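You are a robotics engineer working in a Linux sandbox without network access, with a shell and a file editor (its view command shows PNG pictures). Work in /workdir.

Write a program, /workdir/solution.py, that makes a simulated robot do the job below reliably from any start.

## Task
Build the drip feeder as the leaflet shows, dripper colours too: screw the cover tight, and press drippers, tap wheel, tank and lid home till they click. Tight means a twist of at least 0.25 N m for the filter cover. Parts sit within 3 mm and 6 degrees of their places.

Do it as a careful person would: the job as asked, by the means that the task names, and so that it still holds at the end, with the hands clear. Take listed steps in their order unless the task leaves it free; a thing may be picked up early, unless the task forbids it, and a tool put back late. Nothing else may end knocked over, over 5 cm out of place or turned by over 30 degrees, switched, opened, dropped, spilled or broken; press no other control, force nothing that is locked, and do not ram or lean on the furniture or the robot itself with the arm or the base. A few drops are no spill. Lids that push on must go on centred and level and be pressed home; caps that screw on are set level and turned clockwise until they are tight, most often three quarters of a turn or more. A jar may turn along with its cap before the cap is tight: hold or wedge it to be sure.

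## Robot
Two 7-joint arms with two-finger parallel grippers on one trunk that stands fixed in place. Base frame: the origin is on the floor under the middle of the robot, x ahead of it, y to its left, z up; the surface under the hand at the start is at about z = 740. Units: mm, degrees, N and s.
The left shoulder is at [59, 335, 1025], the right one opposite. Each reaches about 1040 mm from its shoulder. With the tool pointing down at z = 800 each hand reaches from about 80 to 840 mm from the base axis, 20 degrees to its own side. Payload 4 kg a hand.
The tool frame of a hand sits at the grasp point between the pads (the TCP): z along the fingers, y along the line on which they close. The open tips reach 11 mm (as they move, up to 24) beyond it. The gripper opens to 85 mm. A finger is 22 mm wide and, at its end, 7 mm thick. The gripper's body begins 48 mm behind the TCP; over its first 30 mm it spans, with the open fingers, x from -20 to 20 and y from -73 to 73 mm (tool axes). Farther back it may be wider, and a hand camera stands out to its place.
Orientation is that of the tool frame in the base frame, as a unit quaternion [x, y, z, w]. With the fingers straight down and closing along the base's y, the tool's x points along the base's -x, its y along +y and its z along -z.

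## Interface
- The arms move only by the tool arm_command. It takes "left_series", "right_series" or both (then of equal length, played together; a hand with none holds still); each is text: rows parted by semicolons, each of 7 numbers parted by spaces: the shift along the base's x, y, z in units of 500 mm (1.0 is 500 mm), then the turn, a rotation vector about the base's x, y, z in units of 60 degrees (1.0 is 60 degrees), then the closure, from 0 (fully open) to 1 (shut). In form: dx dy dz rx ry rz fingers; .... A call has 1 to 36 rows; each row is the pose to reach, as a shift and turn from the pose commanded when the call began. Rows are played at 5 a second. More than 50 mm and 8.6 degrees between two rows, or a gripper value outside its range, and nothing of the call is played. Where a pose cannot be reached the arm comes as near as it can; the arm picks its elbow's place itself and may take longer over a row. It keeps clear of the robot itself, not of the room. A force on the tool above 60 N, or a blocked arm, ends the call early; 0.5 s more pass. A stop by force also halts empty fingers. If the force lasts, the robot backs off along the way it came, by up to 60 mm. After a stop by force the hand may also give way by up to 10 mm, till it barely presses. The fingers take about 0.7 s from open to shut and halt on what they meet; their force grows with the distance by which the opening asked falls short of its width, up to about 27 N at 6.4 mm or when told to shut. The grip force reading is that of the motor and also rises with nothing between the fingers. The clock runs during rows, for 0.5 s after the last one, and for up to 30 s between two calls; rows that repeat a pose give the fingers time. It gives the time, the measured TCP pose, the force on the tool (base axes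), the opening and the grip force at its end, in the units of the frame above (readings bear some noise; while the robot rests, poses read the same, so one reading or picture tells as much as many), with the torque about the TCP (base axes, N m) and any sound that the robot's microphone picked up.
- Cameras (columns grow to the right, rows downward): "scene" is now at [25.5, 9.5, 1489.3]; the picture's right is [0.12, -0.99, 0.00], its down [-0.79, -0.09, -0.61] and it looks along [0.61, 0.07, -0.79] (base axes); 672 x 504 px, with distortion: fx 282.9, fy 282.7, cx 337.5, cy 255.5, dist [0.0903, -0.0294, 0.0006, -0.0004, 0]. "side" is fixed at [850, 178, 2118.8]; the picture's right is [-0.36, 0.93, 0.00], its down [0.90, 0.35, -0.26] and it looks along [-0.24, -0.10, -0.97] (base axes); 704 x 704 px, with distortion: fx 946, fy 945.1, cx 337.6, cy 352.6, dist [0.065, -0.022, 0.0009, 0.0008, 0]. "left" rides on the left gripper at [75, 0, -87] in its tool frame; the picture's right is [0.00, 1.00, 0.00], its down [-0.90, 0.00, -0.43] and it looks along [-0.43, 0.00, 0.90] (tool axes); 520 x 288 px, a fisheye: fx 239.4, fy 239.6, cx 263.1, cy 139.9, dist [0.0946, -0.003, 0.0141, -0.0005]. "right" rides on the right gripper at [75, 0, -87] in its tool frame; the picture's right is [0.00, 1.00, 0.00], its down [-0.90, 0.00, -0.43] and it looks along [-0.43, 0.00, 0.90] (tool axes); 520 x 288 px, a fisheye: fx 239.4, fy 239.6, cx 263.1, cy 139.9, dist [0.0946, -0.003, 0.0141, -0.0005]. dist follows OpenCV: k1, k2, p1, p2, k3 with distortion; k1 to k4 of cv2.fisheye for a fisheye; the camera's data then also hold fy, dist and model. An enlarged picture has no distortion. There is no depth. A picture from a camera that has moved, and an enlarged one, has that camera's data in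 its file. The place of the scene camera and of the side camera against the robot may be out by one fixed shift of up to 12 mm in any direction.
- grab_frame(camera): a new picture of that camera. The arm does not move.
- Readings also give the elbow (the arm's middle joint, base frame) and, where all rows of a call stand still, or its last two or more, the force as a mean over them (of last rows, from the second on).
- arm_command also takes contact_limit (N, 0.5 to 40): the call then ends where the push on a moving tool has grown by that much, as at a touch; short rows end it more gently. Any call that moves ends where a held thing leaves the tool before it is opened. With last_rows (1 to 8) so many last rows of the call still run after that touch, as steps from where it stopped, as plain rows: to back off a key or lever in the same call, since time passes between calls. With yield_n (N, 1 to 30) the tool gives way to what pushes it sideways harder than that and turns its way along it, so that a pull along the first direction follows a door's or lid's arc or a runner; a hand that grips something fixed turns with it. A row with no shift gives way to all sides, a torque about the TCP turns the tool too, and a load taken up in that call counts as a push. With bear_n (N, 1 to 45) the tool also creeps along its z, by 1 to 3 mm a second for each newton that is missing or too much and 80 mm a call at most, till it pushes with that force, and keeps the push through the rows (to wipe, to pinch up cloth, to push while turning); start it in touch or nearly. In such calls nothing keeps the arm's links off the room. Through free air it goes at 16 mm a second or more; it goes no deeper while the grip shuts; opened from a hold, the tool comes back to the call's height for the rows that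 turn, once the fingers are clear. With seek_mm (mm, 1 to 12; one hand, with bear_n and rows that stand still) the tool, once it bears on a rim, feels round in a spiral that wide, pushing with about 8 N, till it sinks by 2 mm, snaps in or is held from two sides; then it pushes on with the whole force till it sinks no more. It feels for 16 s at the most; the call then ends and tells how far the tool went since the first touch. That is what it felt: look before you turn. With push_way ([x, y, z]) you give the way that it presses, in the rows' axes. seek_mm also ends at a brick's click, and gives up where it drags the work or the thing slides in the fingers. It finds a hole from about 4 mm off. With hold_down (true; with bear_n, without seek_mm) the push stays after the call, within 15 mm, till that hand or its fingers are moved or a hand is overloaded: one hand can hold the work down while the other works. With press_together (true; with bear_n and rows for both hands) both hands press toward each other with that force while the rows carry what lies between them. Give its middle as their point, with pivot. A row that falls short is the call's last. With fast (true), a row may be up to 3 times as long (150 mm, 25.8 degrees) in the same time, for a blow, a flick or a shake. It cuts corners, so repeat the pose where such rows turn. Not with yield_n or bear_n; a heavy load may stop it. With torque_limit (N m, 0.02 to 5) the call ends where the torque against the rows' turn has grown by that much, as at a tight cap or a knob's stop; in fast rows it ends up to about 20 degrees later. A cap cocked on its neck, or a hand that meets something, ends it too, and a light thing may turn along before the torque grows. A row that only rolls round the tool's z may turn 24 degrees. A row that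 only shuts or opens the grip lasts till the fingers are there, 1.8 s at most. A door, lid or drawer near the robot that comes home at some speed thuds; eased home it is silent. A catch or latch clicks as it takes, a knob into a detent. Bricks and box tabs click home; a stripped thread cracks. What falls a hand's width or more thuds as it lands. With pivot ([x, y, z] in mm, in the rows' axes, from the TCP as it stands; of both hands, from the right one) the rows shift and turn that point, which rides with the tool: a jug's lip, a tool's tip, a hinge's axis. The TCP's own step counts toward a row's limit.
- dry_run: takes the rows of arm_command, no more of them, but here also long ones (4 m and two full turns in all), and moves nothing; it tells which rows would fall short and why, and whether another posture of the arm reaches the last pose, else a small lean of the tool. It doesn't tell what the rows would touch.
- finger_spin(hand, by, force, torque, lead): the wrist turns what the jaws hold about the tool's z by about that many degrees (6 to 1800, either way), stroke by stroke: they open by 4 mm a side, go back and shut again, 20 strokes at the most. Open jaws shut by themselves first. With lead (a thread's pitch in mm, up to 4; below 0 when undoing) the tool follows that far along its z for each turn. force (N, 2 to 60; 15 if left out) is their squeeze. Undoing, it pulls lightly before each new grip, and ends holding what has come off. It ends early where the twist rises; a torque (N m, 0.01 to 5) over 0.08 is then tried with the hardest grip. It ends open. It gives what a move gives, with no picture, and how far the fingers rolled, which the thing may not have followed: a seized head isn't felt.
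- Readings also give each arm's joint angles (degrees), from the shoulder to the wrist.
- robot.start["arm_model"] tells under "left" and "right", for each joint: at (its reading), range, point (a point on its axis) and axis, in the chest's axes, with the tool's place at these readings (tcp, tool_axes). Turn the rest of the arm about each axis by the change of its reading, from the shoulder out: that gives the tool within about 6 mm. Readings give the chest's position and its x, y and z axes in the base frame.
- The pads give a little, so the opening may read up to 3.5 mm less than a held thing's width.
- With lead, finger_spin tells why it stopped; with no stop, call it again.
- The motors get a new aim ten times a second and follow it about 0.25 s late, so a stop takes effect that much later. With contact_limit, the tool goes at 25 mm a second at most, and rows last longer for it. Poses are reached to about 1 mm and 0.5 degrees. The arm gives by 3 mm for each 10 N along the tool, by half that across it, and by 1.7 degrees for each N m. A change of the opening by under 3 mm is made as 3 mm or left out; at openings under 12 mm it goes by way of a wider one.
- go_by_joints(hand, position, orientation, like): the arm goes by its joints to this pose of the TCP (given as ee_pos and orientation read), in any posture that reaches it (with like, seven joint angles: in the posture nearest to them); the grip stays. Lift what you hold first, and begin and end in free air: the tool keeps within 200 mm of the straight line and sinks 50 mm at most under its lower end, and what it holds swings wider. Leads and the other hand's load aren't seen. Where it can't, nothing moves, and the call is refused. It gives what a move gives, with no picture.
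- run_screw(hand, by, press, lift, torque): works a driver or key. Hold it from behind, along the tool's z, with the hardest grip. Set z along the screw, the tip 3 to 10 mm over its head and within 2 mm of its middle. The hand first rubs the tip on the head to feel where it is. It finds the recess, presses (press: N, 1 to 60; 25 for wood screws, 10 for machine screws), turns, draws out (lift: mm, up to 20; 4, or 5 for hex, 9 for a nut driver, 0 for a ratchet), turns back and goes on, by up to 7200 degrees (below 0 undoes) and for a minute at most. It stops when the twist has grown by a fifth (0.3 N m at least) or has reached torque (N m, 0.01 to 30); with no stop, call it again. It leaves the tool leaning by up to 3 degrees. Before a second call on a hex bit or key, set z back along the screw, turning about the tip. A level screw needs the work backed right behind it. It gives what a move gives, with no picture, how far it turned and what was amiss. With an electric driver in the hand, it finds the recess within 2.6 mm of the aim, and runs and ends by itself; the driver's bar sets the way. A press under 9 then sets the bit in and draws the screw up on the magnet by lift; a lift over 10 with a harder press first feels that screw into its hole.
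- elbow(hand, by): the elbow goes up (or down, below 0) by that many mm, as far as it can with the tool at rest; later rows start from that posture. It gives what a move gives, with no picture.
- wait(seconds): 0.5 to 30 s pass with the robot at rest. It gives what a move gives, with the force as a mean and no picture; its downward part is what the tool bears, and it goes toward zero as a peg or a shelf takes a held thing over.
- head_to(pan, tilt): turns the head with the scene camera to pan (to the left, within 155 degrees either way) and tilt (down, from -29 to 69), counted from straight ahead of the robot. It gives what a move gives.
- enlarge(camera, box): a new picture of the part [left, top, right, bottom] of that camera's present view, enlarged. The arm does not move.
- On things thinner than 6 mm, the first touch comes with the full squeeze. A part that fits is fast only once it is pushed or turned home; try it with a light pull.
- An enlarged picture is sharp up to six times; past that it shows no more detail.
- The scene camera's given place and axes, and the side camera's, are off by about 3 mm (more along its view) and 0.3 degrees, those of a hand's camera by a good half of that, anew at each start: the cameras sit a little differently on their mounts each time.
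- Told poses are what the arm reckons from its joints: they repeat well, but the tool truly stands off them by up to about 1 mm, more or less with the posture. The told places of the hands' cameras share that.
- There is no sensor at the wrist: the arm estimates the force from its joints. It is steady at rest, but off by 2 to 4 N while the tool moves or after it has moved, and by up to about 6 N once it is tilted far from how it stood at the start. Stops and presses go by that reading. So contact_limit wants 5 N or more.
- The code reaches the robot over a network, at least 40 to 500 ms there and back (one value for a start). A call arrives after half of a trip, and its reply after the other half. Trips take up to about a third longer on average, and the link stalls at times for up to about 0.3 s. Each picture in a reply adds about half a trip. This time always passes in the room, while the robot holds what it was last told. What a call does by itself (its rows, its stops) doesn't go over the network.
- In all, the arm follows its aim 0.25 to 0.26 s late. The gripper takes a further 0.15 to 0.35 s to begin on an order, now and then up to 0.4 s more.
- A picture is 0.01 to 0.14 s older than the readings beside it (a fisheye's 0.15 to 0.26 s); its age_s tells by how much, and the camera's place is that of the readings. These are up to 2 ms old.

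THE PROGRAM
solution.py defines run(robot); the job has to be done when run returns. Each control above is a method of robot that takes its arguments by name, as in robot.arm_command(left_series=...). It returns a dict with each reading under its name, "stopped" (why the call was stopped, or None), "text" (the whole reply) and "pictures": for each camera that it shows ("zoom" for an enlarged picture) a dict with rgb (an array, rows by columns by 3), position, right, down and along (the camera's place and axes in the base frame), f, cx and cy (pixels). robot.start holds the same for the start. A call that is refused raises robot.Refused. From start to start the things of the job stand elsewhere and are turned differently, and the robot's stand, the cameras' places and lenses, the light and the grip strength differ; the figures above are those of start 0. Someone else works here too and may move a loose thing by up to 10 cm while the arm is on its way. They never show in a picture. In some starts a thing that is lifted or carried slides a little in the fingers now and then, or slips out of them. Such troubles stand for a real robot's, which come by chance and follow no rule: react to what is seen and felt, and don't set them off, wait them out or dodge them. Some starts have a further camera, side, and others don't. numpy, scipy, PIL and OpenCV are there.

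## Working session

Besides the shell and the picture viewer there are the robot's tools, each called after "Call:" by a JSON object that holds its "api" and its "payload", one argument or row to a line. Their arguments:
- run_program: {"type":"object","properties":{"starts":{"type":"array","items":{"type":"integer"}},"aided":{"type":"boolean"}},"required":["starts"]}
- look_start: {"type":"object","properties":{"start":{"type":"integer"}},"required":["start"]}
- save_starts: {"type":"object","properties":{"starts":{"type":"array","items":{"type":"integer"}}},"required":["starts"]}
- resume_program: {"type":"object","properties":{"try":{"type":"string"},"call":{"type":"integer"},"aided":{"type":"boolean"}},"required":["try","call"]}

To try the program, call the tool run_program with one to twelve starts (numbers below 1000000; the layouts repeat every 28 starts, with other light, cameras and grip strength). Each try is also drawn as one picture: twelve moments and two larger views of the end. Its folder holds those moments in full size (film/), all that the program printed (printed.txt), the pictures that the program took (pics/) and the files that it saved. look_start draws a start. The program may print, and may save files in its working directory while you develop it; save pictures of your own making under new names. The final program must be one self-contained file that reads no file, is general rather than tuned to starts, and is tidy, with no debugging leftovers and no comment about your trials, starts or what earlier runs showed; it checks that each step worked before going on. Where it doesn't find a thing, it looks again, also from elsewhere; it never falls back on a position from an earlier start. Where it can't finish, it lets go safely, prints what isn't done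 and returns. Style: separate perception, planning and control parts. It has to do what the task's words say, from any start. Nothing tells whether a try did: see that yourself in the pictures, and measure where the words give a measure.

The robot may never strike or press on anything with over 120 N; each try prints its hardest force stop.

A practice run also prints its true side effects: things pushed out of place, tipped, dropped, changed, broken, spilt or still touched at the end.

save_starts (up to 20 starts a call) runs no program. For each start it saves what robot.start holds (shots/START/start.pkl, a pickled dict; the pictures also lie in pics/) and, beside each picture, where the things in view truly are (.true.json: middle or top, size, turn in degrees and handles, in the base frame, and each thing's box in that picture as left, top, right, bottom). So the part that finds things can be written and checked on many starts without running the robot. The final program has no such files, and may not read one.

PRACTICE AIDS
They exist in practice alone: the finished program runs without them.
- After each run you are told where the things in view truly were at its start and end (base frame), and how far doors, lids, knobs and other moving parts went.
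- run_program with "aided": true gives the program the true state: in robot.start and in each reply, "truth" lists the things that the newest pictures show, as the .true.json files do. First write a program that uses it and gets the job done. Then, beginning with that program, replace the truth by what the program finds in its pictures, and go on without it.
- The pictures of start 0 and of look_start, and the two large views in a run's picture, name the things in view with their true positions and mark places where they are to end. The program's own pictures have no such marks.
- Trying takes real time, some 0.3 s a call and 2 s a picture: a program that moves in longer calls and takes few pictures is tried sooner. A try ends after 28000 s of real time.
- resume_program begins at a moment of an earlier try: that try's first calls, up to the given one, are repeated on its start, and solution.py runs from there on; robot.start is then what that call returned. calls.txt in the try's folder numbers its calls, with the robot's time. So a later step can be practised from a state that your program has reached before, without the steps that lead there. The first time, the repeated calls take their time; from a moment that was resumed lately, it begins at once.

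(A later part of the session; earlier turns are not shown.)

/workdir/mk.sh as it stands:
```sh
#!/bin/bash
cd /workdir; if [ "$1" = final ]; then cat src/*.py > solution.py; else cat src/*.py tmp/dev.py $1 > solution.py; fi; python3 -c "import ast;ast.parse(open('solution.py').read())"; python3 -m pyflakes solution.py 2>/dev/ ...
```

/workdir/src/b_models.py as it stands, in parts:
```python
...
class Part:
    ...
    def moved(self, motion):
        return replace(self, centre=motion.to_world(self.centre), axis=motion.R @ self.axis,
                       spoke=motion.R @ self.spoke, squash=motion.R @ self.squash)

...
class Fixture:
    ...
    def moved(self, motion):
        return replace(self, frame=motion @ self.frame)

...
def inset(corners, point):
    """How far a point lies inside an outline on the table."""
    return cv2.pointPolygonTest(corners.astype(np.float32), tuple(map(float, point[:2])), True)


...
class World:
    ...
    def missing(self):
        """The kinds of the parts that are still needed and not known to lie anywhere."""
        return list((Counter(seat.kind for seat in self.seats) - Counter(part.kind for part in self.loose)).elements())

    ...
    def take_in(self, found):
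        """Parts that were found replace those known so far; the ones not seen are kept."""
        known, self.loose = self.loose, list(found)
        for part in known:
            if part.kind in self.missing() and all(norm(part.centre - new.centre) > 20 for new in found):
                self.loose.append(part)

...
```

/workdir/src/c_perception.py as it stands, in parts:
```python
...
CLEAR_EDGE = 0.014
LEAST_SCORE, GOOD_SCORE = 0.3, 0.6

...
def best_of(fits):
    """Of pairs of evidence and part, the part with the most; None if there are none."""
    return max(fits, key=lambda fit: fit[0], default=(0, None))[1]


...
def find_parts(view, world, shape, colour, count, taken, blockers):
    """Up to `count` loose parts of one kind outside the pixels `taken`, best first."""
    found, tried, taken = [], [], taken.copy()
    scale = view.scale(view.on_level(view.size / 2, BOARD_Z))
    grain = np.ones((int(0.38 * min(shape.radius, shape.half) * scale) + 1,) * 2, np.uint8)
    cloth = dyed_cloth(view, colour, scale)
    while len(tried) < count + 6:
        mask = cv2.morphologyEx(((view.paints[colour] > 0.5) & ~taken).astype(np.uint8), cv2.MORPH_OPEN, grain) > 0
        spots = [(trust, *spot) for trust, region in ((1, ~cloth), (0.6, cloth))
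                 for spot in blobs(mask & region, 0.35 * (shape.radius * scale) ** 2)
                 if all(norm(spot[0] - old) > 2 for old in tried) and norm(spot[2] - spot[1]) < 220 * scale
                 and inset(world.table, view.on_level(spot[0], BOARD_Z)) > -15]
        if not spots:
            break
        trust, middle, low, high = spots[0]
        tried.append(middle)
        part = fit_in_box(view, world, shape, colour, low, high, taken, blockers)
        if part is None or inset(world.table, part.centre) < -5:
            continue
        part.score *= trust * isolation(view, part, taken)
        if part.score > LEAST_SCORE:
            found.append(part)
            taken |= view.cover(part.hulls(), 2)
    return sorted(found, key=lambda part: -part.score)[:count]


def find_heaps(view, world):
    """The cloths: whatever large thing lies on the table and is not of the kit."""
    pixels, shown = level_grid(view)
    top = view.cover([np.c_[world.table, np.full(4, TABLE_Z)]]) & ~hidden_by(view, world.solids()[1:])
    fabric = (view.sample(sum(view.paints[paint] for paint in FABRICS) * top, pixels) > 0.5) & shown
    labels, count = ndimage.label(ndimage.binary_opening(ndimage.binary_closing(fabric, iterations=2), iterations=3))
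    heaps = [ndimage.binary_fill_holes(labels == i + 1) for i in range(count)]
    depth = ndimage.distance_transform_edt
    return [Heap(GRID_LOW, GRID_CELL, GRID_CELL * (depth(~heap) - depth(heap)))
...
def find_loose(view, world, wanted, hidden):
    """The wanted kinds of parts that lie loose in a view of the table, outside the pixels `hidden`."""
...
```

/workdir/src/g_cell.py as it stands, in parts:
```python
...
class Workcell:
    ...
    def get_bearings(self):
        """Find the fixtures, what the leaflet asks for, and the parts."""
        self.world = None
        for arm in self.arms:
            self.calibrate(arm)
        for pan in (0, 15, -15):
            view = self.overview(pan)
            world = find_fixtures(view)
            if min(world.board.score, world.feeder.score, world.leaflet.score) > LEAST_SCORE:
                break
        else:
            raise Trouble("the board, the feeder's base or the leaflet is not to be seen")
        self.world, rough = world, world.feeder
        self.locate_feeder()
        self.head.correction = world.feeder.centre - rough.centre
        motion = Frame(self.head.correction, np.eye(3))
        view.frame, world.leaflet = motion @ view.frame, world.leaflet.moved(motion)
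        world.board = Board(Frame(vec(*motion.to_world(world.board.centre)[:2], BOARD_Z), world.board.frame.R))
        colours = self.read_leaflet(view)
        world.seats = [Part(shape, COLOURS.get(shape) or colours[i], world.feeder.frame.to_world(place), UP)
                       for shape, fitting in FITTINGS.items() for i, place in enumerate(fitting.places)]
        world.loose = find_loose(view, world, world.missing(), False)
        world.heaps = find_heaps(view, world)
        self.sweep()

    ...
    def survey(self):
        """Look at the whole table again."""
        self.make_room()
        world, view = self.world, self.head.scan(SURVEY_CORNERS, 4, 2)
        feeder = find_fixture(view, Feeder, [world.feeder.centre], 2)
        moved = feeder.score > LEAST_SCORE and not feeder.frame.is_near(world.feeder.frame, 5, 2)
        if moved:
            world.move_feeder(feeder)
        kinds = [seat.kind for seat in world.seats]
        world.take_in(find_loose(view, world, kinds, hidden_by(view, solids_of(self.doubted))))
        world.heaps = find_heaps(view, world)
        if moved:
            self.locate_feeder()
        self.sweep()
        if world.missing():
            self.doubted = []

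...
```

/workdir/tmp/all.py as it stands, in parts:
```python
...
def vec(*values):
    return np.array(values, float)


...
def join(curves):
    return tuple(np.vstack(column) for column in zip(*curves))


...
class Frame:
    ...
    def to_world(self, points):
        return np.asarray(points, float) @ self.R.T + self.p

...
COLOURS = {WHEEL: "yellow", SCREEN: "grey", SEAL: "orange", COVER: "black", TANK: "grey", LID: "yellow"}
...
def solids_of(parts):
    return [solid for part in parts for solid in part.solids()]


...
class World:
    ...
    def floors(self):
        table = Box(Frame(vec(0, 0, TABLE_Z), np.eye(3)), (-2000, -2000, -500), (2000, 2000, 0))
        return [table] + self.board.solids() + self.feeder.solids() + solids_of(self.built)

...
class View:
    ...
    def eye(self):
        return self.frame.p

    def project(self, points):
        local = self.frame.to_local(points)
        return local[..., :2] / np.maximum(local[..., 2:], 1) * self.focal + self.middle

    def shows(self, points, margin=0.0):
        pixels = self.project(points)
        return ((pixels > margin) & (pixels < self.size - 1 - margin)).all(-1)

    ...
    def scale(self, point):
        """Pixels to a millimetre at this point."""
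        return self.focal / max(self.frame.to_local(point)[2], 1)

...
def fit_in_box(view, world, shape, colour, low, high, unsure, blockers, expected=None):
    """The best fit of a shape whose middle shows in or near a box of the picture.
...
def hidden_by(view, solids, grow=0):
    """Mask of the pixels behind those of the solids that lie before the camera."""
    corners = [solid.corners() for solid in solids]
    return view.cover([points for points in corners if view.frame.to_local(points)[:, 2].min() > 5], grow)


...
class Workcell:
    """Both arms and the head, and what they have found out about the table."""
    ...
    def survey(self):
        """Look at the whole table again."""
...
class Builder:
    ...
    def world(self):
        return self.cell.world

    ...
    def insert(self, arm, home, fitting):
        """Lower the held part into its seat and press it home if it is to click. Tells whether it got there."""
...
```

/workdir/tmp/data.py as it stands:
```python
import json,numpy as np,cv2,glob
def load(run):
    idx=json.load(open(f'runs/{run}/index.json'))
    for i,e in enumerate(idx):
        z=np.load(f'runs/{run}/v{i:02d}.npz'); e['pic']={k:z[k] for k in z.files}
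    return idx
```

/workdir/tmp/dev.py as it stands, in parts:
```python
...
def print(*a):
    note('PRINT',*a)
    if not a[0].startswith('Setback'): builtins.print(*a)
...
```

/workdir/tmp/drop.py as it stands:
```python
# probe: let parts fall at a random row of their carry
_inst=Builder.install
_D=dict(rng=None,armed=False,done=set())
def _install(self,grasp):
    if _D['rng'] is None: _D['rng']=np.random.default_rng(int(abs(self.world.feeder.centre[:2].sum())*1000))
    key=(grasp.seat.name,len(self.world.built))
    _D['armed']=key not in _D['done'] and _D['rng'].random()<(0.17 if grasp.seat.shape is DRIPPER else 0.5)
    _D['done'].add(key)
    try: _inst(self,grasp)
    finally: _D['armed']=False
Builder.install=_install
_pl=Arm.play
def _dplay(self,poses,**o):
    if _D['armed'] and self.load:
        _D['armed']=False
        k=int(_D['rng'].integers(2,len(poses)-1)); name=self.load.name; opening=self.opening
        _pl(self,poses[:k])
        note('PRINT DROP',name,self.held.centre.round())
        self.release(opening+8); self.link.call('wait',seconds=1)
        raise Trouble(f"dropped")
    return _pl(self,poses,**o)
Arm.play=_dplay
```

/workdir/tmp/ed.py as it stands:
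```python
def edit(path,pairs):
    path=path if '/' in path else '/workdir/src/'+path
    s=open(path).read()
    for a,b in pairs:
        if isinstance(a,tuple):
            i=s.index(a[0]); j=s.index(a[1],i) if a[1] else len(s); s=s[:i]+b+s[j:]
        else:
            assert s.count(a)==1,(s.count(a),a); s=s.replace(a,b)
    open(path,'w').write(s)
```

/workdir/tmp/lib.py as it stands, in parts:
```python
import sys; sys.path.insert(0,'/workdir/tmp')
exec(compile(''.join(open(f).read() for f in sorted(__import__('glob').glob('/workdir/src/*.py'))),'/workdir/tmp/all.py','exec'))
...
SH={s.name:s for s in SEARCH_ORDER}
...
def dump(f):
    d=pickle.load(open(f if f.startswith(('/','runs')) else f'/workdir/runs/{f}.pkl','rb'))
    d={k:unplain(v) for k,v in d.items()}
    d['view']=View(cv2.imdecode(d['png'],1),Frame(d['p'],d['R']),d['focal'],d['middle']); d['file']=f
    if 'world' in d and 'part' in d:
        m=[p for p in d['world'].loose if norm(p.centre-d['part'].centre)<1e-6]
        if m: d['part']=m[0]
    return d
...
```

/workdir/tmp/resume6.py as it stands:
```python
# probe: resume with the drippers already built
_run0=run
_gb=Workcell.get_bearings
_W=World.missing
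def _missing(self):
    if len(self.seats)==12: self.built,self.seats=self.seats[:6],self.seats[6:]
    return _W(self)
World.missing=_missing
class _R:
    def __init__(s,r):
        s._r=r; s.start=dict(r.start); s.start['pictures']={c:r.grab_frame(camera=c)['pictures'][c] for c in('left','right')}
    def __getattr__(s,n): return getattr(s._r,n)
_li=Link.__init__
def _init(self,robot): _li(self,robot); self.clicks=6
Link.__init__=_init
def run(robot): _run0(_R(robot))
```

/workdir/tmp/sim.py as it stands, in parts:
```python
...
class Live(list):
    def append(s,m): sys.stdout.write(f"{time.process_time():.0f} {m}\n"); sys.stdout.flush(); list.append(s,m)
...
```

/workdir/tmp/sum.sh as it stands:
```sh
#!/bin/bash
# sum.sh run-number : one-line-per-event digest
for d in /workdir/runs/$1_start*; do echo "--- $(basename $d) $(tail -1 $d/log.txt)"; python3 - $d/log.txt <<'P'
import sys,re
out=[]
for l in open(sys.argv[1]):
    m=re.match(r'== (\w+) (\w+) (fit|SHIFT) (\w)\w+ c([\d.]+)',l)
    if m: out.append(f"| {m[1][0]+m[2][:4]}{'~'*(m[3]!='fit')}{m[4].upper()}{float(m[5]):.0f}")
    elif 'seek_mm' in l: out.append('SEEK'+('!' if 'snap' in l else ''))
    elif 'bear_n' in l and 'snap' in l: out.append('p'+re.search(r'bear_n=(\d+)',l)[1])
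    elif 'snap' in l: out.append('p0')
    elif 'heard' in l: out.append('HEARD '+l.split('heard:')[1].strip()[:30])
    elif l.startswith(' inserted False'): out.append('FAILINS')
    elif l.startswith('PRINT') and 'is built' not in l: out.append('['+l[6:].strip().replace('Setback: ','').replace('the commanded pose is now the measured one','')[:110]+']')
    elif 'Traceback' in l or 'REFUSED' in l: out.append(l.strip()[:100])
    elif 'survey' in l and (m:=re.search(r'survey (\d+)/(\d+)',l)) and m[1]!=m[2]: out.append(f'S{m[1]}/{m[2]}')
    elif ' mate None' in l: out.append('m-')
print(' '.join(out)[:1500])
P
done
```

```bash
cd /workdir && cat > tmp/t_v.py <<'E'
import sys; sys.path.insert(0,'/workdir/tmp')
from lib import *
tiles=[]
for run,ns,c in (('031_start304',(63,64,66,67),vec(679,70,786)),('031_start310',(61,62,63,64,65,66),vec(517,-36,819))):
    row=[]
    for n in ns:
        d=dump(f'{run}/d{n:03d}'); v=d['view']
        if d['tag']!='survey' or not v.shows(c,10): print(run,n,d['tag'],'not shown'); continue
        px=v.project(c); s=v.scale(c); h=75*s
        M=np.c_[np.eye(2)*150/h,-(px-h)*150/h]
        im=cv2.warpAffine(np.clip((v.rgb[:,:,::-1]/255.)**.8*255,0,255).astype(np.uint8),M,(300,300),flags=cv2.INTER_CUBIC)
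        cv2.putText(im,f'{n} {s:.1f}',(4,20),0,.6,(0,255,255),2); row.append(im)
    row=(row+[np.zeros((300,300,3),np.uint8)]*4)[:4]; tiles.append(np.hstack(row))
cv2.imwrite('tmp/v.png',np.vstack(tiles))
E
python3 tmp/t_v.py; for s in 304 310; do grep -A400 "DROP filter screen" runs/031_start$s/log.txt | grep "^==" | cut -c1-70 | head -8; done
```

```text
031_start310 63 survey not shown
031_start310 65 survey not shown
== filter screen fit left c7.2 at [271.1 110.4 754.9] ax [ 0.7  0.  -0
== filter screen fit left c7.7 at [271.1  39.2 754.9] ax [ 0.8 -0.  -0
== filter screen fit right c8.0 at [271.2  39.5 754.9] ax [ 0.8 -0.  -
== filter screen fit left c6.6 at [271.4 155.6 754.9] ax [ 0.7 -0.  -0
== filter screen SHIFT left c1.2 at [271.2  38.9 754.9] ax [ 1. -0.  0
== filter screen fit right c7.9 at [272.5  83.3 758.1] ax [ 0.8 -0.  -
== filter screen SHIFT right c0.8 at [271.4 110.8 754.9] ax [-1. -0.  
== filter screen SHIFT left c1.0 at [271.5 110.7 754.9] ax [0.5 0.9 0.
== filter screen SHIFT left c2.3 at [670.9 297.3 764.9] ax [ 0.5 -0.9 
== filter screen SHIFT left c2.3 at [669.1 298.3 767.4] ax [ 1.  -0.  
== filter screen SHIFT left c2.8 at [670.5 297.1 765. ] ax [ 0.5 -0.9 
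== filter screen SHIFT left c0.6 at [703.6 297.9 764.9] ax [-1.  0.  0
== filter screen fit left c7.3 at [708.2 287.  761.7] ax [ 0.8  0.  -0
== filter screen SHIFT left c3.5 at [670.7 297.3 765. ] ax [0.5 0.9 0.
== filter screen SHIFT left c0.9 at [585.2 120.  764.9] ax [-1.  0. -0
== filter screen SHIFT left c0.9 at [703.4 297.9 764.9] ax [-0.5 -0.9 
```

View /workdir/tmp/v.png

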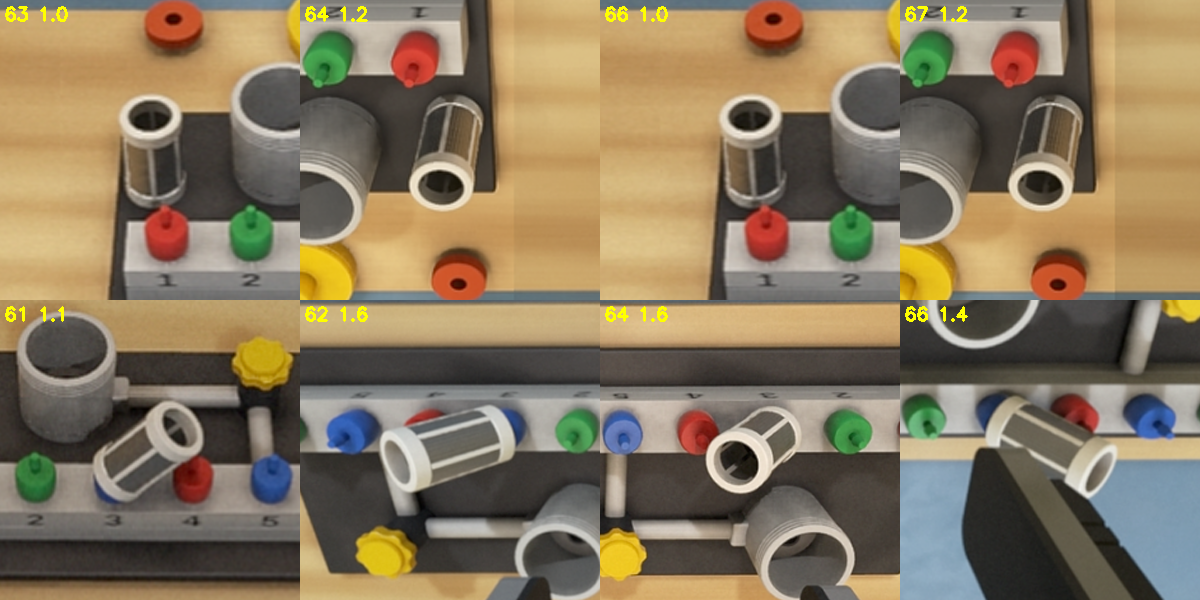

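```bash
cd /workdir && cat > tmp/t_f.py <<'E'
import sys; sys.path.insert(0,'/workdir/tmp')
from lib import *
from multiprocessing import Pool
cv2.setNumThreads(1)
def cands(view,world,shape,colour):
    unsure = hidden_by(view, solids_of(world.built + world.loose), 3)
    places = world.feeder.frame.to_world([(x, y, 35) for x in (-35, 35) for y in (-105, -35, 35, 105)])
    slack = 15 * view.scale(world.feeder.centre)
    fits = [fit_in_box(view, world, shape, colour, pixel - slack, pixel + slack, unsure, world.floors()[1:]) for pixel in view.project(places)]
    return sorted(filter(None,fits),key=lambda p:-p.score)
def one(a):
    f,sh=a; d=dump(f); t=time.process_time(); shape=SH[sh]; W=d['world']
    r=cands(d['view'],W,shape,COLOURS[shape])
    return f"{f} {sh[-6:]} built {len(W.built)} {time.process_time()-t:.0f}s "+' | '.join(f"{p.score:.2f} {(p.centre-W.feeder.centre).round()} z{p.axis[2]:.1f}" for p in r[:2])
jobs=[(f'031_start304/d{n:03d}','filter screen') for n in (63,64)]+[(f'031_start310/d{n:03d}','filter screen') for n in (61,62,64)]
neg=[]
for s in (300,301,302,308,309,311):
    fs=[f for f in sorted(glob.glob(f'runs/031_start{s}/d*.pkl')) if pickle.load(open(f,'rb'))['tag']=='survey']
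    for f in fs[1:]:
        nb=len(pickle.load(open(f,'rb'))['world'][6])
        if nb in (6,7) : neg.append((f[5:-4],'filter screen'))
        if nb==9: neg.append((f[5:-4],'filter cover'))
        if nb==10: neg.append((f[5:-4],'feed tank'))
if __name__=='__main__':
    for r in Pool(2).imap(one,jobs+neg): print(r,flush=True)
E
timeout 570 python3 tmp/t_f.py
```

```text
031_start304/d063 screen built 7 11s 0.83 [ 23. 108.  34.] z1.0 | 0.63 [29. -9. 38.] z-0.0
031_start304/d064 screen built 7 11s 0.84 [ 24. 108.  34.] z1.0 | 0.56 [-33.  44.  34.] z-0.5
031_start310/d061 screen built 7 11s 0.52 [ -5. -79.  39.] z-0.0 | 0.49 [-23.  35.  66.] z0.0
031_start310/d062 screen built 7 12s 0.40 [  6. -15.  23.] z0.0 | 0.37 [-41.   1.  77.] z0.0
031_start310/d064 screen built 7 12s 0.55 [-23. -95.  69.] z0.0 | 0.50 [ 38. -99.  39.] z-0.0
031_start300/d047 screen built 6 12s 0.53 [15. 43. 23.] z0.0 | 0.50 [  6. -28.  23.] z0.0
031_start300/d056 screen built 7 11s 0.57 [  7. -27.  23.] z-0.0 | 0.56 [  7. -27.  23.] z-0.0
031_start300/d103 d tank built 10 13s 0.46 [ 38. 157.  44.] z0.5 | 0.45 [-48. -91.  76.] z-0.4
031_start302/d048 screen built 6 11s 0.60 [ 1. 36. 52.] z-0.0 | 0.58 [  7. -27.  23.] z-0.0
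031_start302/d057 screen built 7 12s 0.61 [  1. -27.  23.] z0.0 | 0.56 [  7. -27.  23.] z0.0
031_start302/d085  cover built 9 10s 0.65 [-29. -20.  89.] z0.5 | 0.60 [ -1. -96.  55.] z0.0
031_start302/d088  cover built 9 10s 0.65 [-29. -20.  89.] z0.5 | 0.58 [-20.  92.  79.] z-0.0
031_start302/d089  cover built 9 10s 0.57 [-29.  28. 120.] z0.5 | 0.55 [ 21. 104.  37.] z-0.0
031_start308/d068 screen built 7 12s 0.78 [ 3. 97. 34.] z1.0 | 0.78 [ 3. 97. 34.] z1.0
031_start308/d069 screen built 7 13s 0.76 [ 2. 96. 34.] z1.0 | 0.57 [-2. 95. 34.] z1.0
031_start308/d070 screen built 7 9s 0.60 [23. 34. 23.] z0.0 | 0.46 [ -1. 100.  34.] z-1.0
031_start308/d071 screen built 7 13s 0.85 [ 3. 98. 34.] z1.0 | 0.51 [12. 20. 75.] z0.0
031_start308/d101  cover built 9 11s 0.51 [ -5. -22.  35.] z-0.7 | 0.48 [-41. -25.  78.] z-0.7
031_start309/d048 screen built 6 11s 0.60 [43. 96. 23.] z-0.0 | 0.57 [-28. -26.  65.] z0.0
031_start309/d083  cover built 9 11s 0.61 [-95.  60.  76.] z0.5 | 0.57 [-30. -21.  89.] z0.5
031_start311/d050 screen built 6 11s 0.62 [30. -6. 39.] z0.0 | 0.52 [-6. 47. 54.] z-0.0
031_start311/d083  cover built 9 11s 0.58 [ -2. -97.  55.] z0.0 | 0.53 [-30. -16.  89.] z0.5
031_start311/d102 d tank built 10 13s 0.48 [-34.  99.  53.] z-0.5 | 0.38 [-34. -21.  53.] z-0.5
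```

```bash
cd /workdir && for s in 300 301 302 303 304 305 306 307 308 309 310 311; do echo $(grep -h "^fixtures" runs/031_start$s/log.txt | tail -1 | sed 's/.*\[\[/[[/') $(grep -h "^prepared" runs/031_start$s/log.txt | sed 's/.*board/board/; s/cams.*//; s/.*head//') $(grep -h "^prepared" runs/031_start$s/log.txt | cut -c10-36); done; sed -n '/^def find_table/,/^def match_fixture/p' src/c_perception.py
```

```text
[[172.0, -752.0], [964.0, -752.0], [964.0, 760.0], [172.0, 760.0]] board [588.1 9.8 750. ] head [8.4 5.6 1.3] feeder [
[[232.0, 768.0], [232.0, -736.0], [1020.0, -736.0], [1020.0, 768.0]] board [637.2 10.4 750. ] head [-2.4 -5.4 3.2] feede
[[176.0, -752.0], [976.0, -752.0], [976.0, 772.0], [176.0, 772.0]] board [589.1 10.7 750. ] head [ 5.5 0.2 -3. ] feede
[[240.0, -696.0], [1036.0, -696.0], [1036.0, 820.0], [240.0, 820.0]] board [638.5 59.1 750. ] head [-10.6 -3.9 -1.1] fe
[[272.0, -800.0], [1060.0, -800.0], [1060.0, 712.0], [272.0, 712.0]] board [688.1 -42.4 750. ] head [ 8.9 -0.4 2.6] feede
[[192.0, -792.0], [992.0, -792.0], [992.0, 732.0], [192.0, 732.0]] board [587.8 -40.6 750. ] head [-11.6 -10.9 -3.6] fe
[[170.0, -791.0], [958.0, -795.0], [964.0, 713.0], [176.0, 717.0]] board [587.8 -40.8 750. ] head [ 7.1 -0. 3.9] feede
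[[182.0, 753.0], [188.0, -763.0], [986.0, -760.0], [980.0, 757.0]] board [589.1 9.2 750. ] head [-5.1 8.6 0.9] feede
[[192.0, 804.0], [192.0, -704.0], [980.0, -704.0], [980.0, 804.0]] board [588.4 59.3 750. ] head [-10.1 7.5 2.7] fe
[[188.0, 768.0], [188.0, -748.0], [984.0, -748.0], [984.0, 768.0]] board [588.4 9.7 750. ] head [-8.2 -0.7 -0.3] feede
[[179.0, -791.0], [979.0, -796.0], [989.0, 724.0], [188.0, 729.0]] board [587.6 -38.3 750. ] head [-4.8 -2.8 -1.9] feede
[[188.0, -800.0], [984.0, -800.0], [984.0, 716.0], [188.0, 716.0]] board [589.1 -39.4 750. ] head [-8.2 5.3 1.8] feede
def find_table(view):
    """The corners of the table's top, as far as it shows."""
    pixels, shown = level_grid(view)
    bare = (view.sample(view.paints["table"], pixels) > 0.5) & shown
    labels, _ = ndimage.label(ndimage.binary_opening(bare, iterations=4))
    large = np.flatnonzero(np.bincount(labels.ravel()) * GRID_CELL ** 2 > 150 ** 2)
    cells = np.argwhere(np.isin(labels, large[large > 0]))
    return GRID_LOW + GRID_CELL * cv2.boxPoints(cv2.minAreaRect(cells.astype(np.int32)))


def match_fixture(view, found):
```

```bash
cd /workdir && python3 - <<'E'
import sys
sys.path.insert(0,'/workdir/tmp')
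from ed import edit
edit('src/c_perception.py',[
('LEAST_SCORE, GOOD_SCORE = 0.3, 0.6','LEAST_SCORE, GOOD_SCORE, SURE_SCORE = 0.3, 0.6, 0.7'),
('if part is None or inset(world.table, part.centre) < -5:','if part is None or inset(world.table, part.centre) < 0:'),
('''            found.append(part)
    return found
''','''            found.append(part)
    return found


def find_on_feeder(view, world, shape, colour, hidden):
    """A part that has fallen onto the feeder, told by its edges where its paint does not set it off; or None."""
    unsure = hidden | hidden_by(view, solids_of(world.built + world.loose), 3)
    places = world.feeder.frame.to_world([(x, y, 35) for x in (-35, 35) for y in (-105, -35, 35, 105)])
    slack = 15 * view.scale(world.feeder.centre)
    fits = [fit_in_box(view, world, shape, colour, pixel - slack, pixel + slack, unsure, world.floors()[1:])
            for pixel in view.project(places)]
    return best_of([(part.score, part) for part in fits if part and part.score > SURE_SCORE])
''')])
edit('src/g_cell.py',[
('''        view.frame, world.leaflet = motion @ view.frame, world.leaflet.moved(motion)
''','''        view.frame, world.leaflet = motion @ view.frame, world.leaflet.moved(motion)
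        world.table = world.table + motion.p[:2]
'''),
('''        kinds = [seat.kind for seat in world.seats]
        world.take_in(find_loose(view, world, kinds, hidden_by(view, solids_of(self.doubted))))
''','''        kinds, hidden = [seat.kind for seat in world.seats], hidden_by(view, solids_of(self.doubted))
        world.take_in(find_loose(view, world, kinds, hidden))
        if kinds and kinds[0] in world.missing():
            world.loose += filter(None, [find_on_feeder(view, world, *kinds[0], hidden)])
''')])
E
tail -25 src/c_perception.py; grep -n "def kind" -A3 src/b_models.py
cat > tmp/t_f2.py <<'E'
import sys; sys.path.insert(0,'/workdir/tmp')
from lib import *
from multiprocessing import Pool
cv2.setNumThreads(1)
def one(a):
    f,sh,col=a; d=dump(f); t=time.process_time(); W=d['world']
    p=find_on_feeder(d['view'],W,SH[sh],col,hidden_by(d['view'],[]))
    return f"{f} {col} {sh} built {len(W.built)} {time.process_time()-t:.0f}s "+(f"{p.score:.2f} {(p.centre-W.feeder.centre).round()} z{p.axis[2]:.1f}" if p else '-')
jobs=[('031_start304/d063','filter screen','grey')]
for f in ('031_start304/d063','031_start300/d047','031_start302/d085','031_start311/d102'):
    jobs+=[(f,'dripper','red'),(f,'dripper','blue'),(f,'tap wheel','yellow'),(f,'orange seal','orange'),(f,'tank lid','yellow')]
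if __name__=='__main__':
    for r in Pool(2).imap(one,jobs): print(r,flush=True)
E
timeout 500 python3 tmp/t_f2.py
```

```text
    best = max(fits, key=lambda fit: fit.hit * fit.support)
    return best.thing if best.support > 0.45 else None


def find_loose(view, world, wanted, hidden):
    """The wanted kinds of parts that lie loose in a view of the table, outside the pixels `hidden`."""
    taken = hidden | hidden_by(view, solids_of(world.built) + world.leaflet.solids()[:1], 3)
    found = []
    for shape, colour in sorted(set(wanted), key=lambda kind: (SEARCH_ORDER.index(kind[0]), kind[1])):
        alike = colour in ("black", "grey") and hidden_by(view, world.feeder.solids(), 3)
        count = wanted.count((shape, colour))
        for part in find_parts(view, world, shape, colour, count, taken | alike, world.floors()[1:]):
            taken |= view.cover(part.hulls(), 2)
            found.append(part)
    return found


def find_on_feeder(view, world, shape, colour, hidden):
    """A part that has fallen onto the feeder, told by its edges where its paint does not set it off; or None."""
    unsure = hidden | hidden_by(view, solids_of(world.built + world.loose), 3)
    places = world.feeder.frame.to_world([(x, y, 35) for x in (-35, 35) for y in (-105, -35, 35, 105)])
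    slack = 15 * view.scale(world.feeder.centre)
    fits = [fit_in_box(view, world, shape, colour, pixel - slack, pixel + slack, unsure, world.floors()[1:])
            for pixel in view.project(places)]
    return best_of([(part.score, part) for part in fits if part and part.score > SURE_SCORE])
193:    def kind(self):
194-        return self.shape, self.colour
195-
196-    @property
031_start304/d063 grey filter screen built 7 11s 0.83 [ 23. 108.  34.] z1.0
031_start304/d063 red dripper built 7 11s -
031_start304/d063 blue dripper built 7 11s -
031_start304/d063 yellow tap wheel built 7 10s -
031_start304/d063 orange orange seal built 7 8s -
031_start304/d063 yellow tank lid built 7 8s -
031_start300/d047 red dripper built 6 9s -
031_start300/d047 blue dripper built 6 9s -
031_start300/d047 yellow tap wheel built 6 9s -
031_start300/d047 orange orange seal built 6 8s -
031_start300/d047 yellow tank lid built 6 7s -
031_start302/d085 red dripper built 9 11s -
031_start302/d085 blue dripper built 9 11s -
031_start302/d085 yellow tap wheel built 9 10s -
031_start302/d085 orange orange seal built 9 9s -
031_start302/d085 yellow tank lid built 9 8s -
031_start311/d102 red dripper built 10 11s -
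031_start311/d102 blue dripper built 10 11s -
031_start311/d102 yellow tap wheel built 10 10s -
031_start311/d102 orange orange seal built 10 8s -
031_start311/d102 yellow tank lid built 10 8s -
```

```bash
cd /workdir && grep -B3 -A5 "DROP filter screen" runs/031_start304/log.txt | cut -c1-110; sed 's/self.seats\[:6\],self.seats\[6:\]/self.seats[:7],self.seats[7:]/; s/self.clicks=6/self.clicks=7/' tmp/resume6.py > tmp/resume7.py; cat >> tmp/resume7.py <<'E'
_gb2=Workcell.get_bearings
def _gb3(self):
    sw=self.sweep; self.sweep=lambda:None
    _gb2(self); self.sweep=sw; self.survey()
Workcell.get_bearings=_gb3
E
./mk.sh tmp/resume7.py; true
```

```text
  #320 t651 l 3 p [643.9 241.1 821.9] F [-0.3 -1.3  1. ] Tz 0.04 o 30.0 g 32.1
  #321 t653 l 5 p [644.2 241.4 871.7] F [ 0.4 -0.3 -2.3] Tz -0.08 o 30.0 g 31.9
  #323 t656 l 12 p [680.6  66.  923.1] F [0.4 0.4 0.2] Tz 0.06 o 30.0 g 31.5
PRINT DROP filter screen [679.  69. 877.]
  #324 t657 l 3 p [680.5  66.1 923.1] F [0.4 0.3 0.2] Tz 0.06 o 38.1 g 0.0
  #325 t659 r wait seconds=1 p [ 379.5 -559.9  999.1] F [-0.6  2.   1.8] Tz 0.21 o 37.5 g 0.1
PRINT Setback: dropped.
  #327 t663 l 16 p [ 380.3  559.7 1000.1] F [-0.4  0.5 -0.7] Tz 0.06 o 38.1 g 0.1
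 d63 survey 4/5 19s [73, 79, 74, 78]
```

Call:
{"api": "resume_program", "payload": {
  "try": "031_start304",
  "call": 327
}}

```text
start 304: the program ran to its end; ended at 1287 s after 245 calls; force stops 0; side effects: none; picture: runs/032_start304/film.png
truly, at the start (base frame, mm): filter screen middle [641.0, 245.0, 776.0], turned -129.0 degrees; orange seal middle [798.0, 66.0, 756.0], turned -165.0 degrees; filter cover middle [566.0, 270.0, 774.0], turned 31.0 degrees; feed tank middle [752.0, 457.0, 767.0], turned -93.0 degrees; tank lid middle [798.0, -26.0, 763.0], turned 148.0 degrees; tap wheel middle [816.0, -277.0, 757.0], turned 128.0 degrees; red dripper middle [696.0, -331.0, 760.0], turned -22.0 degrees; green dripper middle [540.0, -142.0, 750.0], turned 65.0 degrees; blue dripper middle [626.0, -207.0, 760.0], turned 0.0 degrees; red dripper middle [670.0, -410.0, 750.0], turned -140.0 degrees; blue dripper middle [634.0, -325.0, 760.0], turned 20.0 degrees; green dripper middle [615.0, -416.0, 750.0], turned -117.0 degrees; feeder base middle [657.0, -40.0, 780.0], turned -90.0 degrees
truly, at the end (base frame, mm): filter screen middle [692.0, 4.0, 792.0], turned -115.0 degrees; orange seal middle [692.0, 4.0, 819.0], turned -155.0 degrees; filter cover middle [693.0, 5.0, 820.0], turned 59.0 degrees; feed tank middle [693.0, 5.0, 890.0], turned 89.0 degrees; tank lid middle [693.0, 5.0, 954.0], turned 168.0 degrees; tap wheel middle [692.0, -100.0, 797.0], turned -87.0 degrees; red dripper middle [619.0, -60.0, 794.0], turned -80.0 degrees; green dripper middle [618.0, -140.0, 794.0], turned -174.0 degrees; blue dripper middle [619.0, -20.0, 794.0], turned -135.0 degrees; red dripper middle [619.0, 60.0, 794.0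], turned 178.0 degrees; blue dripper middle [618.0, -100.0, 794.0], turned -133.0 degrees; green dripper middle [619.0, 20.0, 794.0], turned 15.0 degrees; straining cloth middle [670.0, -551.0, 760.0], its own corners [[636.0, -495.0, 741.0], [621.0, -595.0, 741.0], [692.0, -630.0, 741.0], [728.0, -455.0, 741.0]], 29% lying open
The drip feeder is built.
```

```bash
cd /workdir && tmp/sum.sh 032 | cut -c1-600; ./mk.sh tmp/drop.py
```

```text
--- 032_start304 END cpu 178.52 t 1286.8 calls 243
S4/5 | fscreR8 | fscreL6 | fscreL4 | fscreR7 | fscreR4 | fscreR8 | fscreL5 [the filter screen is not where it was.] S4/5 | fscreL4 | osealL3 | fcoveL1 [the filter cover has slipped out of the fingers.] | fcoveL1 SEEK | ftankL3 SEEK p18 | tlidR2 p18
```

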